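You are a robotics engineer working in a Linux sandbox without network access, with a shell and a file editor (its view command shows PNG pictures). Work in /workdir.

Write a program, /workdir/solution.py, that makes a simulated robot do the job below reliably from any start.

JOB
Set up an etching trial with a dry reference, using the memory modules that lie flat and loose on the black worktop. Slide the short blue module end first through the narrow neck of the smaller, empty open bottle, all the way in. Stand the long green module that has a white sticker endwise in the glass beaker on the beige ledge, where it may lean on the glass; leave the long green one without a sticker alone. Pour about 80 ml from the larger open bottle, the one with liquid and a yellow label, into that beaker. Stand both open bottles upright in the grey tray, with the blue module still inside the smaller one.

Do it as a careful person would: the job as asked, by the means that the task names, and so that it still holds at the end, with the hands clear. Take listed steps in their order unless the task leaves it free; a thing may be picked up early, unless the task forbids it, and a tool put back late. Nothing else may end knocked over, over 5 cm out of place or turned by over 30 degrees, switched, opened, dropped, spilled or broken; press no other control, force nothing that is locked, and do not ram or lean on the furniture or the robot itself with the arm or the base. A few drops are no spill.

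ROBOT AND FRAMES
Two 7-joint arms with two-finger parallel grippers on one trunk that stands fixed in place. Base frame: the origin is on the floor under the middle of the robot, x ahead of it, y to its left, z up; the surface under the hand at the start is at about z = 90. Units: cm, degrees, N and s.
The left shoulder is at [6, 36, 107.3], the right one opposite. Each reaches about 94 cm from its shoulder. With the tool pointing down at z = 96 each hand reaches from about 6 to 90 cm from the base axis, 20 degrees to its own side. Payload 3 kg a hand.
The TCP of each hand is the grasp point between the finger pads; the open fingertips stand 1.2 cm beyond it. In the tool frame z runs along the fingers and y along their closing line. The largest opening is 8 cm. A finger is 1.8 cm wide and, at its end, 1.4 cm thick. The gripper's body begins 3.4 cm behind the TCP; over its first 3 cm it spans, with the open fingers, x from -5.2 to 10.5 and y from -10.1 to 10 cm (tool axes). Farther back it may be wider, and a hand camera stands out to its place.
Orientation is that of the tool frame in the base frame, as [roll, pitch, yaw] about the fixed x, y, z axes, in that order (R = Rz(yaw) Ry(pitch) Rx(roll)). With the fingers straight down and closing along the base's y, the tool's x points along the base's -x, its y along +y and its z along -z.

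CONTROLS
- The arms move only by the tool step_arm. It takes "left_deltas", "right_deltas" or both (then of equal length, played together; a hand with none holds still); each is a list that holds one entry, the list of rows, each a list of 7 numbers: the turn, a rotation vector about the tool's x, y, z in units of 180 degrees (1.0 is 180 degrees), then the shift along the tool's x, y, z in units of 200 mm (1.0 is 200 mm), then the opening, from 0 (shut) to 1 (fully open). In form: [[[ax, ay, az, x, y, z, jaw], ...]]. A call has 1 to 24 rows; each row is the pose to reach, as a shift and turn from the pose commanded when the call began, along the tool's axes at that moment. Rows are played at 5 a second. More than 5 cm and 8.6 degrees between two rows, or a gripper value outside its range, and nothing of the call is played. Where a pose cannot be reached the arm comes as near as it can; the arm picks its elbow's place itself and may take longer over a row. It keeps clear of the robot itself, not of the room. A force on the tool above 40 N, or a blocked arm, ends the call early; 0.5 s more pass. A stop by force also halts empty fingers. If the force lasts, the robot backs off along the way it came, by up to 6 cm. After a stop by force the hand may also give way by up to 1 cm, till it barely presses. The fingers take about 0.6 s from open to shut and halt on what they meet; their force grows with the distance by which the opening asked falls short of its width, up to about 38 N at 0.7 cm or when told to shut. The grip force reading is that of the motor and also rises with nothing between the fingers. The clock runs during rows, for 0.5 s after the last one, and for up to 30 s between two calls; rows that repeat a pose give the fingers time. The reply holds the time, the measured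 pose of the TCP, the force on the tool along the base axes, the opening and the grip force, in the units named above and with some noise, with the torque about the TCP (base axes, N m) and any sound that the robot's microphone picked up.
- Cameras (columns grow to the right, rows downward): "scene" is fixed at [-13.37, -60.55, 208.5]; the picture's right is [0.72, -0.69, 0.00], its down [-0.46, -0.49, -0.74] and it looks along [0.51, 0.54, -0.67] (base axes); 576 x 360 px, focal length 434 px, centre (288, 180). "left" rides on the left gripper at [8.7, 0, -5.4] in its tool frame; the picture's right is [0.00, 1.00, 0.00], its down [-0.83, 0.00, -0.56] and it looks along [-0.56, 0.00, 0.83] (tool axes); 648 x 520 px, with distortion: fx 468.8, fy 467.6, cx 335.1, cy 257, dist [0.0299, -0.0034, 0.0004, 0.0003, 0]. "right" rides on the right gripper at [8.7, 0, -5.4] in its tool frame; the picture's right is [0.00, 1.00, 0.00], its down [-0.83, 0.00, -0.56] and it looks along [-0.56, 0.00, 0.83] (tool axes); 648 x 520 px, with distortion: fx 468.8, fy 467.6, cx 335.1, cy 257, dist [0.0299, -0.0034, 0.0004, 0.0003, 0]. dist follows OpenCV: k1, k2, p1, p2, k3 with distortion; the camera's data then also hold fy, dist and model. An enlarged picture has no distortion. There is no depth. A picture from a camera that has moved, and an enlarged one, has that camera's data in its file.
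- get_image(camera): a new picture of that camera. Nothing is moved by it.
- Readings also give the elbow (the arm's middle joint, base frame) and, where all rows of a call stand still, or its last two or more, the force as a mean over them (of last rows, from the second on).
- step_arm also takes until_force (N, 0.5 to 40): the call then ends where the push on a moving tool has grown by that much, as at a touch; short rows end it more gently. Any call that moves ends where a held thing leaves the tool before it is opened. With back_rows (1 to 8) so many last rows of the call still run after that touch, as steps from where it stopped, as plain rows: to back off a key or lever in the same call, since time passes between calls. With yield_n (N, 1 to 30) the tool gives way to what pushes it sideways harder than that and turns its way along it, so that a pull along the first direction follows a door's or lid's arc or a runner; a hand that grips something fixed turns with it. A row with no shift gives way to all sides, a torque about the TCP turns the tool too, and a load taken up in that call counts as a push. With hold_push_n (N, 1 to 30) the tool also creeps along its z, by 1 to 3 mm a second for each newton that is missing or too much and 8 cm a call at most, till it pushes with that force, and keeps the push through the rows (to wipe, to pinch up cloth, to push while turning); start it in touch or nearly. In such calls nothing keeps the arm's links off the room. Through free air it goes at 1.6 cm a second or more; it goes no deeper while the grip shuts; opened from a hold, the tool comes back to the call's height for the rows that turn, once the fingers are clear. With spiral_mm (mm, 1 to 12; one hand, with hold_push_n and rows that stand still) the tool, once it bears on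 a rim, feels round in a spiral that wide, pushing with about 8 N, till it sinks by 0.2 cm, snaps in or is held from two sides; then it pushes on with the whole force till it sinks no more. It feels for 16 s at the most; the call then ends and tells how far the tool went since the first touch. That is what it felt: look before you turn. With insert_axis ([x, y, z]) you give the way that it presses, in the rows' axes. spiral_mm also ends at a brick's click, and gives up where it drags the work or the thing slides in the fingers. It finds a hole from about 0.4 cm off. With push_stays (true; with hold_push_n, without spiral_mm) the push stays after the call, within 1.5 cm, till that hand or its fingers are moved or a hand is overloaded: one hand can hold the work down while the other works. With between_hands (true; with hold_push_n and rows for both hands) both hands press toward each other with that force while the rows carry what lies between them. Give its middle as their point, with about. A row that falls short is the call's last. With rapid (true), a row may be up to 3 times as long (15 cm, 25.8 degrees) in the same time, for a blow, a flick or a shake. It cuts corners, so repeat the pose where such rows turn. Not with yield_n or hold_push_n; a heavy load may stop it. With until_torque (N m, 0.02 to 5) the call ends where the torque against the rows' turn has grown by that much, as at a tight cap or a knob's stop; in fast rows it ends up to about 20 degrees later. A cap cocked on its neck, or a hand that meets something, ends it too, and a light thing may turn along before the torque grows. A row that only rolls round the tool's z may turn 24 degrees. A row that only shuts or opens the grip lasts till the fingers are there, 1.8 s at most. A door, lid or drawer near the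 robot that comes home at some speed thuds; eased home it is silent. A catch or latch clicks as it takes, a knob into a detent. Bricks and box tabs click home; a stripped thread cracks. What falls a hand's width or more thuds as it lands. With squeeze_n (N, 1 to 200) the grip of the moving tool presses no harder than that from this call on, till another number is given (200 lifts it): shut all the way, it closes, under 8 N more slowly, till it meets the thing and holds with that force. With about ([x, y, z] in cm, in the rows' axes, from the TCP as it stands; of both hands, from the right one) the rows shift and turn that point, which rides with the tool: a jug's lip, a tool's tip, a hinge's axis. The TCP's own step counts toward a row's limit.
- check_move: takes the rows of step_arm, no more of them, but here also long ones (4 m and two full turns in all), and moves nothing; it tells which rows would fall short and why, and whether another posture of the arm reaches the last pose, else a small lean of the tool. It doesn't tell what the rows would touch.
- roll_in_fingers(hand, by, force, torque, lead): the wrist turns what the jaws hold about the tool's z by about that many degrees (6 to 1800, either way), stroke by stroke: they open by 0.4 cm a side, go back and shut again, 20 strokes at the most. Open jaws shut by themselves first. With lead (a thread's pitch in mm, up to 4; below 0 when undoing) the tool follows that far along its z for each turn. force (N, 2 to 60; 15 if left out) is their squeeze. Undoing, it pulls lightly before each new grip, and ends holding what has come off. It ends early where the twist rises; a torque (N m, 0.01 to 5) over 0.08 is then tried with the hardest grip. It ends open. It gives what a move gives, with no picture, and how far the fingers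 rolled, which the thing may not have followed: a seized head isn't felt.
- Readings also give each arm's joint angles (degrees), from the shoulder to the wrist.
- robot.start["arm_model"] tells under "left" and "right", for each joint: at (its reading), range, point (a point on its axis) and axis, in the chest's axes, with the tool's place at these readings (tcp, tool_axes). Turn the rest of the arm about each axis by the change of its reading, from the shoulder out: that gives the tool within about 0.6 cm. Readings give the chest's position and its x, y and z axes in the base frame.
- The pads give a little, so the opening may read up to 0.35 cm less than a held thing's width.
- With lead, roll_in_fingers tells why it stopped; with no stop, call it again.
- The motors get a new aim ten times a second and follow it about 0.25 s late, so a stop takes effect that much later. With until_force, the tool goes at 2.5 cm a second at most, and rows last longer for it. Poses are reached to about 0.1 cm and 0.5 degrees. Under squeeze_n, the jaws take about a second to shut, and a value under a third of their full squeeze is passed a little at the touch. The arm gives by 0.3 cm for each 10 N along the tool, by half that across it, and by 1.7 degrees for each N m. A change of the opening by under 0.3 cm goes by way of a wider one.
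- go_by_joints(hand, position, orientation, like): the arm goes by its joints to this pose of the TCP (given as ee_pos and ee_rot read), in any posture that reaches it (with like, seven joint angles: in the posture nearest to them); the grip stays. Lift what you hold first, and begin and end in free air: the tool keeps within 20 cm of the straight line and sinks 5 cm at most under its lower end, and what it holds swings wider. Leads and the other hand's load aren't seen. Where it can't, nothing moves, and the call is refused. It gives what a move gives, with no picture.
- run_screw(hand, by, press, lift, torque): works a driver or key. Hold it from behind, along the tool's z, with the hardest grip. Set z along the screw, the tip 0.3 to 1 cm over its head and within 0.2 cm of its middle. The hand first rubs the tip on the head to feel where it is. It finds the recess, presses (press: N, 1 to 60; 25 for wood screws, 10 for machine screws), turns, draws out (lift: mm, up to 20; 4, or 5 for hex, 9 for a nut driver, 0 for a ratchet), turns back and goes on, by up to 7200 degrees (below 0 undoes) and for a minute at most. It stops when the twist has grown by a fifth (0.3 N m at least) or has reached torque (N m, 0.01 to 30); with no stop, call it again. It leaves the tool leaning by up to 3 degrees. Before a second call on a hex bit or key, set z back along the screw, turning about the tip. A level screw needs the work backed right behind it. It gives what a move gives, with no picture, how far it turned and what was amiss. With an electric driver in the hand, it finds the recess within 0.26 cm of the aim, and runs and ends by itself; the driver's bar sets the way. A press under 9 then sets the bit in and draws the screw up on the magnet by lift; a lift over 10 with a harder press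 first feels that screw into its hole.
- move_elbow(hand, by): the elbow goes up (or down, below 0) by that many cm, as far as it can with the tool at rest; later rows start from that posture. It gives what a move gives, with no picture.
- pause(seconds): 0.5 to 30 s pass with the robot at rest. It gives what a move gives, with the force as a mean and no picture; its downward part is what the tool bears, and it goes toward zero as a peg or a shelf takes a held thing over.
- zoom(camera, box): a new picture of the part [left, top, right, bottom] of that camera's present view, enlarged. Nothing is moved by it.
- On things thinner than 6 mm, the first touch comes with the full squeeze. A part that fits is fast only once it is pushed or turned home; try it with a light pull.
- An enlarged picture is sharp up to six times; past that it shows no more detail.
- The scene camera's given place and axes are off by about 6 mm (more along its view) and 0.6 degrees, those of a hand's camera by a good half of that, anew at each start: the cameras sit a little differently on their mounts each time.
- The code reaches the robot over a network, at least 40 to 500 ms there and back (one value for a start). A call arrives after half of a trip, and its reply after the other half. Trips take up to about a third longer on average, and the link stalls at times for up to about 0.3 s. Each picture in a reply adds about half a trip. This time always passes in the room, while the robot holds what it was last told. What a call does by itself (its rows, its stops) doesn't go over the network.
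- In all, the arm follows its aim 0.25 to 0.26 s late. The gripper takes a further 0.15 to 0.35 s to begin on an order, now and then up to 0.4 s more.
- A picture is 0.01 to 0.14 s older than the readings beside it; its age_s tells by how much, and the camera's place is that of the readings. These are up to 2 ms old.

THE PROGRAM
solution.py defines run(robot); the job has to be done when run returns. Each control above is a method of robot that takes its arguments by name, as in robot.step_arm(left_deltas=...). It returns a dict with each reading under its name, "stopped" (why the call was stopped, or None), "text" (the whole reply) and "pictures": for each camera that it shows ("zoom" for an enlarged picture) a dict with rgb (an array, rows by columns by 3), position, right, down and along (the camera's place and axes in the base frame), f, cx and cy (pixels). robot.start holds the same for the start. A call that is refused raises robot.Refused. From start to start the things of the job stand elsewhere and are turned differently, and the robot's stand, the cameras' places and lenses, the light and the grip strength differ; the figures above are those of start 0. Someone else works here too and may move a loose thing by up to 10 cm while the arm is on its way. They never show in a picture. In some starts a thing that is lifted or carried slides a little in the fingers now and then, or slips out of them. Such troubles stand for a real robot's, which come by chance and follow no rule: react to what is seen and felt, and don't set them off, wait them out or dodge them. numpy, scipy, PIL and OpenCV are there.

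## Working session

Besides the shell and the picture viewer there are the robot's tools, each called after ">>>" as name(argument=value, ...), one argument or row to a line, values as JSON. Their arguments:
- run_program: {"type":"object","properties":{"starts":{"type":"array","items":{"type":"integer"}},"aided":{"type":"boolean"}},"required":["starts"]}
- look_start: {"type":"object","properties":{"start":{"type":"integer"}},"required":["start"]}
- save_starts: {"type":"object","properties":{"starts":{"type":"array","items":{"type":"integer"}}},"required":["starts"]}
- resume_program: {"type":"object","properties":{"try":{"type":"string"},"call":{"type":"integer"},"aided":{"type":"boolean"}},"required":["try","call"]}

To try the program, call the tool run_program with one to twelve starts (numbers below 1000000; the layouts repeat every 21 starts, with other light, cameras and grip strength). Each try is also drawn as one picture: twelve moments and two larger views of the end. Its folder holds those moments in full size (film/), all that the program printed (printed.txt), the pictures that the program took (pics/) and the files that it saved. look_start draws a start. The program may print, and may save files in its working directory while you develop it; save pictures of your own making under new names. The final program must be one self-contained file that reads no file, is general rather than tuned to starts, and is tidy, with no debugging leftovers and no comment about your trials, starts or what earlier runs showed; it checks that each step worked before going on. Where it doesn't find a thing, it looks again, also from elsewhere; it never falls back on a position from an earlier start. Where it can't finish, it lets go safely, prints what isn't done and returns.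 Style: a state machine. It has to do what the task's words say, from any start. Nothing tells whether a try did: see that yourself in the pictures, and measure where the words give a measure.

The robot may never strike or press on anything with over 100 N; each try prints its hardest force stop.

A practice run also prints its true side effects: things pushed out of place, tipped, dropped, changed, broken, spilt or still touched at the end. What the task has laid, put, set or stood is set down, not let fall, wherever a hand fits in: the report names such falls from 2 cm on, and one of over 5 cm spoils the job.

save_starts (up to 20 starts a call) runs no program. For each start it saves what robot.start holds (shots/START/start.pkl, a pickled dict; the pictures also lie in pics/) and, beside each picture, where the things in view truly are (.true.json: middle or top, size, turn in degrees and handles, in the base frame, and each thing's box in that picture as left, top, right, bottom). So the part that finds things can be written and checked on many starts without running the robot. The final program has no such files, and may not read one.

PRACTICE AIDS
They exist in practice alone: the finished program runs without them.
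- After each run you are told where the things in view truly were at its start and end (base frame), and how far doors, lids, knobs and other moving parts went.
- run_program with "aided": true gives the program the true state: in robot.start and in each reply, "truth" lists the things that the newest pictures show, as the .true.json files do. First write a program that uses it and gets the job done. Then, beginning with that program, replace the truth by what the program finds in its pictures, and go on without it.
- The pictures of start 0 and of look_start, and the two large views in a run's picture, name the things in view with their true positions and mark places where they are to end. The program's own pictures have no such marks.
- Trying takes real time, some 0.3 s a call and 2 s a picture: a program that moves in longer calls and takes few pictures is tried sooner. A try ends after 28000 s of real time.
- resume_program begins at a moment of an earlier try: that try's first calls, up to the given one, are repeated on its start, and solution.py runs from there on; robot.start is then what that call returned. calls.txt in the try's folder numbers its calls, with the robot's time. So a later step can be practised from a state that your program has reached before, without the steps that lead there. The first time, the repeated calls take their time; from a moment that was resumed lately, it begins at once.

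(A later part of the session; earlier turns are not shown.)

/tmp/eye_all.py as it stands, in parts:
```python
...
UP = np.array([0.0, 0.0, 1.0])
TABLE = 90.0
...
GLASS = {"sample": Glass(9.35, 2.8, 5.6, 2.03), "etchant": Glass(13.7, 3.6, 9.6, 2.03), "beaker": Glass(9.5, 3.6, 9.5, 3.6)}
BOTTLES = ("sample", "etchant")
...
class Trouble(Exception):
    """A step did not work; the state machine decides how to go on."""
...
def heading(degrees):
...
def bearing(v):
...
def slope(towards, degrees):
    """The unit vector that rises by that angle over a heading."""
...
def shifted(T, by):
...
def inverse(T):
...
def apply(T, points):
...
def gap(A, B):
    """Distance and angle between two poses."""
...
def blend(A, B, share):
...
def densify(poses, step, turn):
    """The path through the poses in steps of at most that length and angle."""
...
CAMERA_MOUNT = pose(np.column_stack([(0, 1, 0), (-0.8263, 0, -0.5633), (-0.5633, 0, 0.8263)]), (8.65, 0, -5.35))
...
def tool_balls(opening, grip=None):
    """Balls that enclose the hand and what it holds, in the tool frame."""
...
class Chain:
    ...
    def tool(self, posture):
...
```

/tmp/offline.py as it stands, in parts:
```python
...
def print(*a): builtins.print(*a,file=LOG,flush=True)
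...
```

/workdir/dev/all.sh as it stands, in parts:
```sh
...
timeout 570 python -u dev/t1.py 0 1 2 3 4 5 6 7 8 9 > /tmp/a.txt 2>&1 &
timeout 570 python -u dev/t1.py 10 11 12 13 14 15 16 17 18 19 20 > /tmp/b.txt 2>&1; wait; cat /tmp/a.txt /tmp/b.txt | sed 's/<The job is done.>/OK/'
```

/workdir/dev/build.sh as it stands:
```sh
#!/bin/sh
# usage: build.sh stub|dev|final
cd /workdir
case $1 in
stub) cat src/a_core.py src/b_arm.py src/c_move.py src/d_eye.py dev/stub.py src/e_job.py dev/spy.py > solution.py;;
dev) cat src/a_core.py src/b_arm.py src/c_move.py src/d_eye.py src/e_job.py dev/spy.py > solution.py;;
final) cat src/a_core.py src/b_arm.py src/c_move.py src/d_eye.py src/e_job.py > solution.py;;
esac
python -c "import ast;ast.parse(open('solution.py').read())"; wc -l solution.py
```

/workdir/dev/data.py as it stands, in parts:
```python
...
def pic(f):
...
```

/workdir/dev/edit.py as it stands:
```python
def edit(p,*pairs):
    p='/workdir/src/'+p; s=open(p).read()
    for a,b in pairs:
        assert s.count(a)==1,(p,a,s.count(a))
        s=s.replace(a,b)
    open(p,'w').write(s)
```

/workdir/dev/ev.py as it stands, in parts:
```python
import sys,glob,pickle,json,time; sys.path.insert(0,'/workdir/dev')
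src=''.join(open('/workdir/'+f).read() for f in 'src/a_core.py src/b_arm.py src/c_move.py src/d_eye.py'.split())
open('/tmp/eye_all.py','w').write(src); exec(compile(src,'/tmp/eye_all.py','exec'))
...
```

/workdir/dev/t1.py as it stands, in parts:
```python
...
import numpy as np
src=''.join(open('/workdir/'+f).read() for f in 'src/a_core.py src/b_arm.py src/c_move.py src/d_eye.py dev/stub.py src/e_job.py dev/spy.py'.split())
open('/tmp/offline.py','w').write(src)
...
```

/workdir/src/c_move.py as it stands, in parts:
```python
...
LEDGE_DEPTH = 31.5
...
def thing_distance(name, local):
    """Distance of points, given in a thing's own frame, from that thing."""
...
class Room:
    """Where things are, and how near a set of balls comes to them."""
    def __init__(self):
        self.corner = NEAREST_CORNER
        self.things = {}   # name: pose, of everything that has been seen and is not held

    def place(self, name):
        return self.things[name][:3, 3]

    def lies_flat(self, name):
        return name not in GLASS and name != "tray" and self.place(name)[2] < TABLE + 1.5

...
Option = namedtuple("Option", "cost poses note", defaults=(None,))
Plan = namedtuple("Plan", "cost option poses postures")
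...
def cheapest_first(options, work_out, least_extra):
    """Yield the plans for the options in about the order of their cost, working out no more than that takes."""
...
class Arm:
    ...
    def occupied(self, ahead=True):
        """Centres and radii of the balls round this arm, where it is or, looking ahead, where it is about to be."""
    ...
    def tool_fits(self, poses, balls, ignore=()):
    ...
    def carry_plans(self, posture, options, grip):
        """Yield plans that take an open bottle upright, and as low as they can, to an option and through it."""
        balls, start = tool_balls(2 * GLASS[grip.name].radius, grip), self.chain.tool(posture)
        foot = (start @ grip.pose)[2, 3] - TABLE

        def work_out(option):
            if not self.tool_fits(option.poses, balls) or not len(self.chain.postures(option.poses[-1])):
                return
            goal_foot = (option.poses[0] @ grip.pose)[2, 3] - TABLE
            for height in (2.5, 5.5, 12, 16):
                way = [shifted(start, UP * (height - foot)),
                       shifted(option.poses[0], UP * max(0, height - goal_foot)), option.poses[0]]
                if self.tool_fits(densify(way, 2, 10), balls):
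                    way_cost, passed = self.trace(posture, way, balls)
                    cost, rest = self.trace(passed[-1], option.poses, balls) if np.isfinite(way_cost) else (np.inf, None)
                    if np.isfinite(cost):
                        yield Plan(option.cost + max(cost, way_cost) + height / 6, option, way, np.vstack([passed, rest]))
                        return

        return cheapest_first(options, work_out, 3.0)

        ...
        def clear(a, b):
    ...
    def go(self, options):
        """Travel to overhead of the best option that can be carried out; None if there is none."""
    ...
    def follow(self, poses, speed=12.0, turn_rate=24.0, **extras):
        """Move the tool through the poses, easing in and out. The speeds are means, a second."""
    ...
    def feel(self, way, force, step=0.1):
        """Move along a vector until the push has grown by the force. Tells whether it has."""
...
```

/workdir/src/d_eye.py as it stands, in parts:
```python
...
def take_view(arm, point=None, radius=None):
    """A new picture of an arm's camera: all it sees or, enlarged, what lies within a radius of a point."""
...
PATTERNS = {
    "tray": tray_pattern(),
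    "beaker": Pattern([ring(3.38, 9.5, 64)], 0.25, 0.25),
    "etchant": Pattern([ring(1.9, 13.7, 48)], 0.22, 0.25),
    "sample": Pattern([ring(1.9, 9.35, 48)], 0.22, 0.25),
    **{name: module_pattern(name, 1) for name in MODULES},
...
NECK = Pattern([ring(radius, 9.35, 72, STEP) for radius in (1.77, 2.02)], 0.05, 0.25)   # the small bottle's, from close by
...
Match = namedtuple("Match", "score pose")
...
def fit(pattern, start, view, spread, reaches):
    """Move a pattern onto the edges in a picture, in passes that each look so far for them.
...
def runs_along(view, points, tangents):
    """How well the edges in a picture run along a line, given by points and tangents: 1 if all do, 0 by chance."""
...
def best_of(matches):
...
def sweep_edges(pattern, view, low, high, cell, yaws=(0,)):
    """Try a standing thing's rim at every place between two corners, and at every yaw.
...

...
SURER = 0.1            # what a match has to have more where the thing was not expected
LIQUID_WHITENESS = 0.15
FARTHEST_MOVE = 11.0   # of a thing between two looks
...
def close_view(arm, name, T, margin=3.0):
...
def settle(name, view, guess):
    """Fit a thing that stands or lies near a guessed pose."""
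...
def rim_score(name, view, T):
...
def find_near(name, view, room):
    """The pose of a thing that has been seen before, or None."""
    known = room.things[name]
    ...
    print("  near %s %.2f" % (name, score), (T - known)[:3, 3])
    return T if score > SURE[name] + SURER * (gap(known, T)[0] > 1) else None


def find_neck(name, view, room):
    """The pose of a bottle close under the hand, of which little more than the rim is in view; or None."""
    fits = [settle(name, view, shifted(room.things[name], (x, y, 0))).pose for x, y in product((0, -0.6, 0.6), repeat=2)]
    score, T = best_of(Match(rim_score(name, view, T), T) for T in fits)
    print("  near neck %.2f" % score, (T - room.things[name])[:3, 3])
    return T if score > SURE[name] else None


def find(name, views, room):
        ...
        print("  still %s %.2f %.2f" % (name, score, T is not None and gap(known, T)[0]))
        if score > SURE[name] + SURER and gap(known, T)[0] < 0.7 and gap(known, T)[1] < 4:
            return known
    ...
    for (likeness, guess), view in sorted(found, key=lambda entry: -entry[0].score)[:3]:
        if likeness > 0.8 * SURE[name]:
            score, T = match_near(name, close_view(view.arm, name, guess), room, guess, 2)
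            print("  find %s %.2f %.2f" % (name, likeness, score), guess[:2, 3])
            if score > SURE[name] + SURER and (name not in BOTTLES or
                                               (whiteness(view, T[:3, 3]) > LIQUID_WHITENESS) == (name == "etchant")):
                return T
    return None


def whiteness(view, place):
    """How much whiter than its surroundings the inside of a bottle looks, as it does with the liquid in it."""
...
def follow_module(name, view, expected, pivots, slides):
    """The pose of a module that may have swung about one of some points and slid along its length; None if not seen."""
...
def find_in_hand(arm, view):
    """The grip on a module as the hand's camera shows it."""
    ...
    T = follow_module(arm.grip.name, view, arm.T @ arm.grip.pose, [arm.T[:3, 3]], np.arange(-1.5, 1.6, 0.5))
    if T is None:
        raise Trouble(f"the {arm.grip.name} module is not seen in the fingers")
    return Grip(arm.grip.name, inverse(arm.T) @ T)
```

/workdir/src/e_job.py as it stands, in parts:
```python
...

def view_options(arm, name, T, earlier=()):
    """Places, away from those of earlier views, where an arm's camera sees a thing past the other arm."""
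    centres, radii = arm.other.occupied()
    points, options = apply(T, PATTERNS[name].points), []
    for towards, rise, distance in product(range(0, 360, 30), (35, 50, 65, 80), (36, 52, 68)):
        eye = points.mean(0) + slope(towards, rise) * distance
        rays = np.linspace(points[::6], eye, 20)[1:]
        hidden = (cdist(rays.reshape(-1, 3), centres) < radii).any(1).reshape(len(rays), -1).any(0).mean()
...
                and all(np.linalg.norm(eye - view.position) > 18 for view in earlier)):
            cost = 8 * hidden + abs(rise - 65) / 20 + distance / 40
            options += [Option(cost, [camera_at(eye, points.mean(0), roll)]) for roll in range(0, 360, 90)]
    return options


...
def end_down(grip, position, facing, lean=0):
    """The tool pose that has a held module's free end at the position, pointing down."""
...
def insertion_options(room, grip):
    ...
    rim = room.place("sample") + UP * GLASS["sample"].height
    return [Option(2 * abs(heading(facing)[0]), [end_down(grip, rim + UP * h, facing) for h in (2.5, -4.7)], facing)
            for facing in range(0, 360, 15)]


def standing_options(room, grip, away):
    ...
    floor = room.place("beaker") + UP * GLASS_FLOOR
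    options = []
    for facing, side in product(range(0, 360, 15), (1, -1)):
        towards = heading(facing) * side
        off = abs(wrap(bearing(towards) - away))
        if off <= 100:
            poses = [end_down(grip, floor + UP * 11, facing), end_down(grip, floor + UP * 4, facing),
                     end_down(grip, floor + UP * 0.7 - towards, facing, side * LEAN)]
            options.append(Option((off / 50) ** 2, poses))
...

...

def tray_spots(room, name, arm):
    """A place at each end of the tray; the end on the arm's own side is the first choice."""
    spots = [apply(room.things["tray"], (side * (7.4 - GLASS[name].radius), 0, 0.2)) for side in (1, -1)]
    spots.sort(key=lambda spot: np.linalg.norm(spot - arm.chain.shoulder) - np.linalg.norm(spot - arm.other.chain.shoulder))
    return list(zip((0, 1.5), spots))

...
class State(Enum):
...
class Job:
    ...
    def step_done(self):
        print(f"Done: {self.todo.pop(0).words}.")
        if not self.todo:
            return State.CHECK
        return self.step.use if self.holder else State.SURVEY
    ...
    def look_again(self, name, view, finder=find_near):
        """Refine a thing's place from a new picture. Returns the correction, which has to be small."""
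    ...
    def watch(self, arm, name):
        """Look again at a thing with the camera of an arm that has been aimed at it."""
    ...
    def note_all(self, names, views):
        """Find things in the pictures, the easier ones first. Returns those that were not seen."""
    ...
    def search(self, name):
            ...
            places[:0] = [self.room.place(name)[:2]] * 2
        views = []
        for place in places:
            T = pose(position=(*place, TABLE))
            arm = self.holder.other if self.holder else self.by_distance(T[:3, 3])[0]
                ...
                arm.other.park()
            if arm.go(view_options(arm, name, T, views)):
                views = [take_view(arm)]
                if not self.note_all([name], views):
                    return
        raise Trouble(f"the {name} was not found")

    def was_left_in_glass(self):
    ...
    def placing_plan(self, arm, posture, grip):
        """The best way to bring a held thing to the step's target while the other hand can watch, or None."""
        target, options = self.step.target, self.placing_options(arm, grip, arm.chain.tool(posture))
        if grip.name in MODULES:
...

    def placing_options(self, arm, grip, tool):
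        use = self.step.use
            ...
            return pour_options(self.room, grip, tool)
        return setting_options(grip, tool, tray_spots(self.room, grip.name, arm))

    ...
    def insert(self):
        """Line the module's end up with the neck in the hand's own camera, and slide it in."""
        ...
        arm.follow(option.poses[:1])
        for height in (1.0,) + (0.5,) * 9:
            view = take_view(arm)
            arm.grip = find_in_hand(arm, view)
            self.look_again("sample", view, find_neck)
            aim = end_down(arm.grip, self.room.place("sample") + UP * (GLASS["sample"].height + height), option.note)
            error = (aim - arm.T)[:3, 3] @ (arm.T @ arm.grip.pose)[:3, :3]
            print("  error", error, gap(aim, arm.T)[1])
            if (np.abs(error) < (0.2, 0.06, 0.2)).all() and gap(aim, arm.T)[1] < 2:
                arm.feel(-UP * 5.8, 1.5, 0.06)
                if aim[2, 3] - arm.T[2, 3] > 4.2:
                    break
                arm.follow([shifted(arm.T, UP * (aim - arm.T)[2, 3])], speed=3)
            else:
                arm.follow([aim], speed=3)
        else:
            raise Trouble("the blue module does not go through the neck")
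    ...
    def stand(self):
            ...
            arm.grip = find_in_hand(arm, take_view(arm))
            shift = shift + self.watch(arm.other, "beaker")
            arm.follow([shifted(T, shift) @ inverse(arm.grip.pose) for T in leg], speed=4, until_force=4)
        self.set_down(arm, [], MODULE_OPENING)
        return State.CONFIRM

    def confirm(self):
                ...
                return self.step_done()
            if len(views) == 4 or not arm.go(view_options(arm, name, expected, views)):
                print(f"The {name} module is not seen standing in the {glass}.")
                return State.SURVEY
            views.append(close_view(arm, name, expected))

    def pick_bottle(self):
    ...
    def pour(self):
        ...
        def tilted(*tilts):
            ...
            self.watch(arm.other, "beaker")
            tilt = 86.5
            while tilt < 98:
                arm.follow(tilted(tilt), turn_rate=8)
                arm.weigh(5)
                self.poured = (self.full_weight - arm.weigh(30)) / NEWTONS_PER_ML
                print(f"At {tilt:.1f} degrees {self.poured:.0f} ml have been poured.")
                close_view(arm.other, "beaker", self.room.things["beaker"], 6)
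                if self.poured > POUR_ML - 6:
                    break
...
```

```bash
cd /workdir; python - <<'E'
import sys; sys.path.insert(0,'dev')
from edit import edit
edit('d_eye.py',
('''SURE = {"tray": 0.62, "beaker": 0.42, "etchant": 0.45, "sample": 0.42, "blue": 0.75, "green": 0.8, "plain": 0.75}
SURER = 0.1            # what a match has to have more where the thing was not expected
''','''# The score that a match needs where the thing was last seen, and anywhere else.
SURE_AGAIN = {"tray": 0.5, "beaker": 0.42, "etchant": 0.45, "sample": 0.42, "blue": 0.75, "green": 0.8, "plain": 0.75}
SURE_ANEW = {"tray": 0.72, "beaker": 0.52, "etchant": 0.55, "sample": 0.52, "blue": 0.85, "green": 0.9, "plain": 0.85}
'''),
('''    return T if score > SURE[name] + SURER * (gap(known, T)[0] > 1) else None
''','''    return T if score > (SURE_AGAIN if gap(known, T)[0] < 1 else SURE_ANEW)[name] else None
'''),
('''    """The pose of a bottle close under the hand, of which little more than the rim is in view; or None."""
    fits = [settle(name, view, shifted(room.things[name], (x, y, 0))).pose for x, y in product((0, -0.6, 0.6), repeat=2)]
    score, T = best_of(Match(rim_score(name, view, T), T) for T in fits)
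    print("  near neck %.2f" % score, (T - room.things[name])[:3, 3])
    return T if score > SURE[name] else None
''','''    """The pose of the small bottle close under the hand, where only its neck is in view; or None."""
    place = room.place(name)
    across = np.cross(UP, heading(bearing(place - view.position))) * (GLASS[name].neck + 0.03)
    sides = np.array([side * across + UP * z for side in (1, -1) for z in np.arange(7.6, 9.2, 0.1)])
    score, T = best_of(Match((likeness + runs_along(view, sides + T[:3, 3], UP)) / 2, T)
                       for likeness, T in sweep_edges(NECK, view, place[:2] - 1.5, place[:2] + 1.5, 0.05)[:1])
    print("  near neck %.2f" % score, T is not None and (T - room.things[name])[:3, 3])
    return fit(NECK, T, view, (0.2, 0.2, 0.02, 0, 0, 0), (0.08, 0.06)).pose if score > SURE_ANEW[name] else None
'''),
('if score > SURE[name] + SURER and gap(known, T)[0] < 0.7','if score > SURE_ANEW[name] and gap(known, T)[0] < 0.7'),
('if likeness > 0.8 * SURE[name]:','if likeness > 0.7 * SURE_ANEW[name]:'),
('''            if score > SURE[name] + SURER and (name not in BOTTLES or
                                               (whiteness(view, T[:3, 3]) > LIQUID_WHITENESS) == (name == "etchant")):
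''','''            if score > SURE_ANEW[name] and (name not in BOTTLES or
                                            (whiteness(view, T[:3, 3]) > LIQUID_WHITENESS) == (name == "etchant")):
'''))
edit('c_move.py',
('''        self.things = {}   # name: pose, of everything that has been seen and is not held
''','''        self.things = {}       # name: pose, of everything that has been seen and is not held
        self.poor_views = []   # where a camera was when it did not see what the present step needs
'''),
('''    def lies_flat(self, name):
''','''    def has_failed_from(self, eye, within):
        return any(np.linalg.norm(eye - place) < within for place in self.poor_views)

    def lies_flat(self, name):
'''))
edit('e_job.py',
('''def view_options(arm, name, T, earlier=()):
    """Places, away from those of earlier views, where an arm's camera sees a thing past the other arm."""
    centres, radii = arm.other.occupied()
    points, options = apply(T, PATTERNS[name].points), []
    for towards, rise, distance in product(range(0, 360, 30), (35, 50, 65, 80), (36, 52, 68)):
        eye = points.mean(0) + slope(towards, rise) * distance
        rays = np.linspace(points[::6], eye, 20)[1:]
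        hidden = (cdist(rays.reshape(-1, 3), centres) < radii).any(1).reshape(len(rays), -1).any(0).mean()
        if (hidden < 0.6 and abs(slope(towards, rise) @ T[:3, 2]) > 0.5
                and all(np.linalg.norm(eye - view.position) > 18 for view in earlier)):
            cost = 8 * hidden + abs(rise - 65) / 20 + distance / 40
''','''def view_options(arm, name, T):
    """Places where an arm's camera sees a thing past the other arm, and best not through glass."""
    room, (centres, radii) = arm.room, arm.other.occupied()
    points, options = apply(T, PATTERNS[name].points), []
    glasses = [(glass, inverse(place)) for glass, place in room.things.items() if glass in GLASS and glass != name]
    for towards, rise, distance in product(range(0, 360, 30), (35, 50, 65, 80), (36, 52, 68)):
        eye = points.mean(0) + slope(towards, rise) * distance
        rays = np.linspace(points[::6], eye, 20)[1:]
        hidden = (cdist(rays.reshape(-1, 3), centres) < radii).any(1).reshape(len(rays), -1).any(0).mean()
        if hidden < 0.6 and abs(slope(towards, rise) @ T[:3, 2]) > 0.5:
            blurred = sum((thing_distance(glass, apply(frame, rays)) < 0).any(0).mean() for glass, frame in glasses)
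            cost = 8 * hidden + 3 * blurred + abs(rise - 65) / 20 + distance / 40 + 6 * room.has_failed_from(eye, 18)
'''),
('''    return [Option(2 * abs(heading(facing)[0]), [end_down(grip, rim + UP * h, facing) for h in (2.5, -4.7)], facing)
            for facing in range(0, 360, 15)]
''','''    options = []
    for facing in range(0, 360, 15):
        poses = [end_down(grip, rim + UP * height, facing) for height in (3, -4.7)]
        cost = 2 * abs(heading(facing)[0]) + 6 * room.has_failed_from((poses[0] @ CAMERA_MOUNT)[:3, 3], 6)
        options.append(Option(cost, poses, facing))
    return options
'''),
('''        print(f"Done: {self.todo.pop(0).words}.")
''','''        print(f"Done: {self.todo.pop(0).words}.")
        self.room.poor_views.clear()
'''),
('''        if T is None:
            raise Trouble(f"the {name} is not where it was")
''','''        if T is None:
            self.room.poor_views.append(view.position)
            raise Trouble(f"the {name} is not where it was")
'''),
('''        views = []
        for place in places:
''','''        for place in places:
'''),
('''            if arm.go(view_options(arm, name, T, views)):
                views = [take_view(arm)]
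                if not self.note_all([name], views):
                    return
''','''            if arm.go(view_options(arm, name, T)):
                view = take_view(arm)
                if not self.note_all([name], [view]):
                    return
                self.room.poor_views.append(view.position)
'''),
('''        for height in (1.0,) + (0.5,) * 9:
            view = take_view(arm)
            arm.grip = find_in_hand(arm, view)
            self.look_again("sample", view, find_neck)
            aim = end_down(arm.grip, self.room.place("sample") + UP * (GLASS["sample"].height + height), option.note)
            error = (aim - arm.T)[:3, 3] @ (arm.T @ arm.grip.pose)[:3, :3]
            print("  error", error, gap(aim, arm.T)[1])
            if (np.abs(error) < (0.2, 0.06, 0.2)).all() and gap(aim, arm.T)[1] < 2:
                arm.feel(-UP * 5.8, 1.5, 0.06)
                if aim[2, 3] - arm.T[2, 3] > 4.2:
                    break
                arm.follow([shifted(arm.T, UP * (aim - arm.T)[2, 3])], speed=3)
            else:
                arm.follow([aim], speed=3)
''','''        for look in range(10):
            view = take_view(arm)
            arm.grip = find_in_hand(arm, view)
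            if look:   # the first look is from too high up to show the neck
                self.look_again("sample", view, find_neck)
            aim = end_down(arm.grip, self.room.place("sample") + UP * (GLASS["sample"].height + 1.2), option.note)
            error = (aim - arm.T)[:3, 3] @ (arm.T @ arm.grip.pose)[:3, :3]
            print("  error", error, gap(aim, arm.T)[1])
            if (np.abs(error) < (0.3, 0.07, 0.25)).all() and gap(aim, arm.T)[1] < 2:
                arm.feel(-UP * 6.5, 1.5, 0.06)
                if aim[2, 3] - arm.T[2, 3] > 4.9:
                    break
                arm.follow([shifted(arm.T, UP * (aim - arm.T)[2, 3])], speed=3)
            else:
                arm.follow([aim], speed=3, until_force=4)
'''),
('''        views = [take_view(arm)]
        arm.rise()
        while True:
            T = follow_module(name, views[-1], expected, pivots, np.arange(-1, 1.1, 0.5))
''','''        view = take_view(arm)
        arm.rise()
        for more_views in (True, True, True, False):
            T = follow_module(name, view, expected, pivots, np.arange(-1, 1.1, 0.5))
'''),
('''            if len(views) == 4 or not arm.go(view_options(arm, name, expected, views)):
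                print(f"The {name} module is not seen standing in the {glass}.")
                return State.SURVEY
            views.append(close_view(arm, name, expected))
''','''            self.room.poor_views.append(view.position)
            if more_views and arm.go(view_options(arm, name, expected)):
                view = close_view(arm, name, expected)
        print(f"The {name} module is not seen standing in the {glass}.")
        return State.SURVEY
'''))
E
cat > /tmp/t5.py <<'E'
import sys; sys.path.insert(0,'dev')
from ev import *
room=Room(); sc=[]
import builtins
for d in sorted(glob.glob('runs/015*')+glob.glob('runs/018*')+glob.glob('runs/022*')):
    for f in sorted(glob.glob(d+'/v/*insert_?.png'))[1:2]:
        p=pic(f); v=view(p); room.things=dict(p['things']); T=find_neck('sample',v,room)
E
OMP_NUM_THREADS=1 timeout 500 python -u /tmp/t5.py | awk '{printf "%s ", $3}'; for s in 211 219; do grep -B3 -A1 'STOW:' runs/022_start$s/log.txt | cut -c1-120; done;  grep -A14 'INSERT: \|STAND: ' runs/022_start214/log.txt | cut -c1-250 | grep -v go_b
```

```text
0.73 0.64 0.65 0.73 0.66 0.65 0.60 0.69 0.29 0.80 0.55 0.73 0.64 0.63 0.74 0.74 0.55 0.68 0.59 0.72 0.80   181 go_b r  t 566.1  [5.67, -43.81, 124.45] F [0.2, -0.5, 1.0] open 7.99 q [-75, -39, -19, 142, 11, 156, -12] dev 1 
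  182 zoom right
  near tray 0.43 [-0.01  0.37 -0.  ]
STOW: the tray is not where it was
== recover real 1563
  179 go_b r  t 569.1  [7.76, -50.68, 124.34] F [0.0, -0.1, 0.1] open 4.62 q [-51, -32, -37, 133, 18, 150, 1] dev 0 
  180 zoom right
  near tray 0.59 [ 0.04 -0.17 -0.03]
STOW: the tray is not where it was
== recover real 1470
--
  190 go_b r  t 596.3  [7.73, -50.61, 124.37] F [-0.8, -0.8, 0.7] open 4.62 q [-51, -32, -37, 133, 18, 150, 1] dev 0 
  191 zoom right
  near tray 0.61 [ 0.07 -0.23 -0.03]
STOW: the tray is not where it was
== recover real 1556
INSERT: the right arm stopped: stopped in row 8 (right hand): the held thing left the tool; the commanded pose is now the measured one
== recover real 161
  33 step r  t 69.9  [57.68, -23.54, 107.38] F [0.4, -0.4, 0.2] open 4.63 q [23, -9, -18, 135, 56, 48, 75]  
== survey real 164
  38 get_image right
  39 get_image left
  still tray 0.93 0.03
  still beaker 0.83 0.03
  still etchant 0.79 0.02
  still sample 0.86 0.07
  still blue 0.58 1.06
--
STAND: the right arm stopped: stopped in row 8 (right hand): the held thing left the tool; the commanded pose is now the measured one
== recover real 496
  101 step r  t 252.2  [59.06, -24.65, 106.89] F [0.1, -0.6, -0.1] open 4.62 q [-12, -4, 13, 129, 55, 57, 68]  
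== survey real 499
  106 get_image right
  107 get_image left
  still tray 0.95 0.03
  still beaker 0.82 0.04
  still etchant 0.80 0.02
  still sample 0.84 0.11
  still green 0.97 0.65
```

```bash
cd /workdir; python - <<'E'
import sys; sys.path.insert(0,'dev')
from edit import edit
edit('d_eye.py',('(0.08, 0.06)).pose if score > SURE_ANEW[name] else None','(0.08, 0.06)).pose if score > 0.48 else None'))
edit('c_move.py',
('''        """Yield plans that take an open bottle upright, and as low as they can, to an option and through it."""
        balls, start = tool_balls(2 * GLASS[grip.name].radius, grip), self.chain.tool(posture)
        foot = (start @ grip.pose)[2, 3] - TABLE
''','''        """Yield plans that take an open bottle upright to an option and through it: low, and round things rather than over them."""
        balls, start = tool_balls(2 * GLASS[grip.name].radius, grip), self.chain.tool(posture)
        foot = (start @ grip.pose)[2, 3] - TABLE
        detours = [(2.5, 0)] + [(5.5, swerve) for swerve in (0, 7, -7, 14, -14, 21, -21)] + [(12, 0), (16, 0)]
'''),
('''            for height in (2.5, 5.5, 12, 16):
                way = [shifted(start, UP * (height - foot)),
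                       shifted(option.poses[0], UP * max(0, height - goal_foot)), option.poses[0]]
                if self.tool_fits(densify(way, 2, 10), balls):
''','''            for height, swerve in detours:
                A, B = shifted(start, UP * (height - foot)), shifted(option.poses[0], UP * max(0, height - goal_foot))
                via = shifted(blend(A, B, 0.5), heading(bearing((B - A)[:3, 3]) + 90) * swerve)
                way = [A, via, B, option.poses[0]]
                over_floor = swerve and (via @ grip.pose)[0, 3] < self.room.corner[0] - LEDGE_DEPTH + 4
                if not over_floor and self.tool_fits(densify(way, 2, 10), balls):
'''),
('''                        yield Plan(option.cost + max(cost, way_cost) + height / 6, option, way, np.vstack([passed, rest]))
''','''                        yield Plan(option.cost + max(cost, way_cost) + height / 4 + abs(swerve) / 30,
                                   option, way, np.vstack([passed, rest]))
'''),
('return cheapest_first(options, work_out, 3.0)','return cheapest_first(options, work_out, 3.5)'))
edit('e_job.py',
('''def tray_spots(room, name, arm):
    """A place at each end of the tray; the end on the arm's own side is the first choice."""
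    spots = [apply(room.things["tray"], (side * (7.4 - GLASS[name].radius), 0, 0.2)) for side in (1, -1)]
    spots.sort(key=lambda spot: np.linalg.norm(spot - arm.chain.shoulder) - np.linalg.norm(spot - arm.other.chain.shoulder))
''','''def tray_spots(room, name):
    """A place at each end of the tray; the first choice is the end farther from the other bottle."""
    spots = [apply(room.things["tray"], (side * (7.4 - GLASS[name].radius), 0, 0.2)) for side in (1, -1)]
    other, = set(BOTTLES) - {name}
    spots.sort(key=lambda spot: -np.linalg.norm(spot - room.place(other)))
'''),
('tray_spots(self.room, grip.name, arm)','tray_spots(self.room, grip.name)'),
('def placing_options(self, arm, grip, tool)','def placing_options(self, grip, tool)'),
('self.placing_options(arm, grip, arm.chain.tool(posture))','self.placing_options(grip, arm.chain.tool(posture))'))
E
export OMP_NUM_THREADS=1
nohup python -u dev/t1.py 0 1 2 3 4 5 6 7 8 9 > /tmp/a.txt 2>&1 &
nohup python -u dev/t1.py 10 11 12 13 14 15 16 17 18 19 20 > /tmp/b.txt 2>&1 &
sleep 570; cat /tmp/a.txt /tmp/b.txt | sed 's/<The job is done.>/OK/; s/^\([0-9]*\).*|co /\1 /'
```

```text
0 |pi r c1.5 y14 p20 s56 |po r c3.1 y-14 p20 tw0 h2 s48 |st r c3.4 y-29 p20 h2 s17 |pi r c0.9 y-149 p90 s50 |st r c3.5 y-134 p90 h2 s16 OK <END real 60> go 61
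1 |pi r c3.1 y45 p20 s23 |po r c3.7 y15 p20 tw0 h2 s24 |st r c3.6 y15 p20 h6 s19 |pi l c1.4 y119 p90 s56 |st l c3.1 y119 p90 h2 s32 OK <END real 93> go 83
2 |pi l c2.4 y59 p20 s18 |po l c3.1 y60 p20 tw0 h2 s18 |st l c4.4 y-150 p20 h6 s21 |pi l c1.1 y29 p90 s32 |st l c3.1 y30 p90 h6 s36 OK <END real 105> go 83
3 |pi l c1.5 y-120 p20 s34 |po l c3.4 y-134 p20 tw-30 h2 s18 |st l c5.6 y-119 p20 h6 s25 |pi l c1.3 y59 p90 s31 |st l c4.3 y60 p90 h6 s30 OK <END real 130> go 74
10 |pi l c1.2 y-135 p20 s56 |po l c3.1 y-135 p20 tw-30 h2 s29 |st l c5.9 y-164 p20 h16 s42 |pi r c1.4 y-120 p90 s20 |st r c3.0 y-119 p90 h2 s21 OK <END real 52> go 69
11 |pi r c2.8 y45 p20 s22 |po r c3.8 y15 p20 tw0 h2 s23 |st r c3.4 y-14 p20 h6 s25 |pi r c0.9 y0 p90 s52 |st r c3.8 y-29 p90 h6 s37 OK <END real 79> go 79
12 |pi l c1.0 y-149 p20 s41 |po l c3.1 y-150 p20 tw-30 h2 s30 |st l c5.9 y-179 p20 h16 s43 |pi r c3.1 y-120 p70 s18 |st r c3.5 y-150 p70 h2 s20 OK <END real 77> go 85
13 |pi l c2.4 y-135 p30 s57 |po l c3.5 y-135 p30 tw-30 h2 s18 |st l c3.6 y-134 p30 h6 s36 |pi l c1.3 y29 p90 s32 |st l c3.0 y30 p90 h2 s35 OK <END real 113> go 79
14 |pi l c1.8 y-165 p20 s47 |po l c3.7 y-120 p20 tw-30 h2 s16 |st l c3.5 y-104 p20 h6 s26 |pi r c1.0 y29 p90 s32 |st r c3.3 y44 p90 h6 s32 OK <END real 69> go 61
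15 |pi r c1.8 y-14 p20 s61 |po r c3.0 y-29 p20 tw0 h2 s36 |st r c3.2 y-44 p20 h6 s25 |pi l c1.9 y-59 p70 s27 |st l c3.7 y-59 p70 h6 s27 OK <END real 95> go 62
16 |pi r c1.5 y0 p20 s52 |po r c2.8 y0 p20 tw0 h2 s26 |st r c3.2 y-14 p20 h6 s24 |pi r c0.7 y-90 p90 s39 |st r c3.1 y-89 p90 h2 s27 OK <END real 44> go 52
```

```bash
cd /workdir; python - <<'E'
import sys; sys.path.insert(0,'dev')
from edit import edit
edit('e_job.py',
('''            self.watch(arm.other, "beaker")
            tilt = 86.5
            while tilt < 98:
                arm.follow(tilted(tilt), turn_rate=8)
''','''            tilt = 86.5
            while tilt < 98:
                self.watch(arm.other, "beaker")
                arm.follow(tilted(tilt), turn_rate=8)
'''),
('''                close_view(arm.other, "beaker", self.room.things["beaker"], 6)
''',''))
E
sleep 500; cat /tmp/a.txt /tmp/b.txt | sed 's/<The job is done.>/OK/; s/^\([0-9]*\).*|co /\1 /' | grep -E '^(4|5|6|7|8|9|17|18|19|20) '; grep -c '<[A-Z_]*:' /tmp/a.txt /tmp/b.txt; pgrep -f t1.py
```

```text
4 |pi l c1.9 y90 p20 s37 |po l c3.1 y60 p20 tw0 h2 s37 |st l c3.5 y104 p20 h6 s41 |pi l c1.1 y-59 p90 s28 |st l c3.1 y-60 p90 h6 s29 OK <END real 219> go 72
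5 |pi l c0.9 y135 p20 s46 |po l c4.6 y90 p20 tw30 h6 s33 l c4.8 y45 p20 tw0 h6 s41 |st l c3.4 y59 p20 h6 s21 |pi l c1.2 y59 p90 s62 |st l c2.7 y59 p90 h2 s20 OK <END real 121> go 75
6 |pi l c1.5 y45 p20 s27 |po l c2.8 y44 p20 tw0 h2 s28 |st l c3.0 y44 p20 h2 s40 |pi r c0.9 y180 p90 s32 |st r c2.7 y179 p90 h2 s33 OK <END real 46> go 53
7 |pi l c1.0 y-120 p20 s39 |po l c3.4 y-120 p20 tw-30 h2 s16 |st l c4.7 y105 p20 h6 s52 |pi l c1.2 y59 p90 s25 |st l c2.9 y60 p90 h2 s36 OK <END real 75> go 73
8 |pi l c0.8 y119 p20 s35 |po l c4.6 y60 p20 tw0 h6 s35 |st l c3.6 y60 p20 h6 s34 |pi r c0.9 y0 p90 s25 |st r c3.0 y-30 p90 h2 s27 OK <END real 92> go 72
9 |pi l c1.1 y59 p20 s31 |po l c5.0 y-15 p20 tw60 h2 s20 |st l c3.4 y0 p20 h6 s20 |pi l c1.4 y119 p90 s49 |st l c3.1 y119 p90 h6 s45 OK <END real 89> go 82
17 |pi l c0.9 y105 p20 s46 |po l c3.2 y90 p20 tw30 h2 s46 l c3.3 y60 p20 tw0 h2 s28 |st l c3.0 y59 p20 h6 s29 |pi r c2.3 y-120 p70 s49 |st r c2.5 y-120 p70 h2 s50 OK <END real 61> go 67
18 |pi l c0.9 y90 p20 s32 |po l c4.2 y60 p20 tw30 h6 s32 l c3.5 y30 p20 tw0 h2 s32 |st l c3.4 y0 p20 h6 s34 |pi l c1.0 y59 p90 s48 |st l c3.1 y59 p90 h6 s53 OK <END real 92> go 77
19 |pi l c1.4 y-120 p20 s44 |po l c3.1 y-119 p20 tw-30 h2 s22 |st l c3.4 y-119 p20 h6 s27 |pi l c1.7 y-30 p90 s32 |st l c3.2 y-29 p90 h2 s33 OK <END real 88> go 72
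20 |pi l c1.1 y180 p20 s32 |po l c3.8 y-135 p20 tw-30 h2 s19 |st l c4.1 y-134 p20 h6 s29 |pi r c1.5 y119 p70 s22 |st r c3.4 y135 p70 h2 s19 OK <END real 154> go 71
/tmp/a.txt:0
/tmp/b.txt:0
```

```bash
cd /workdir; dev/build.sh dev; cp -r src old/src_023
```

```text
1792 solution.py
```

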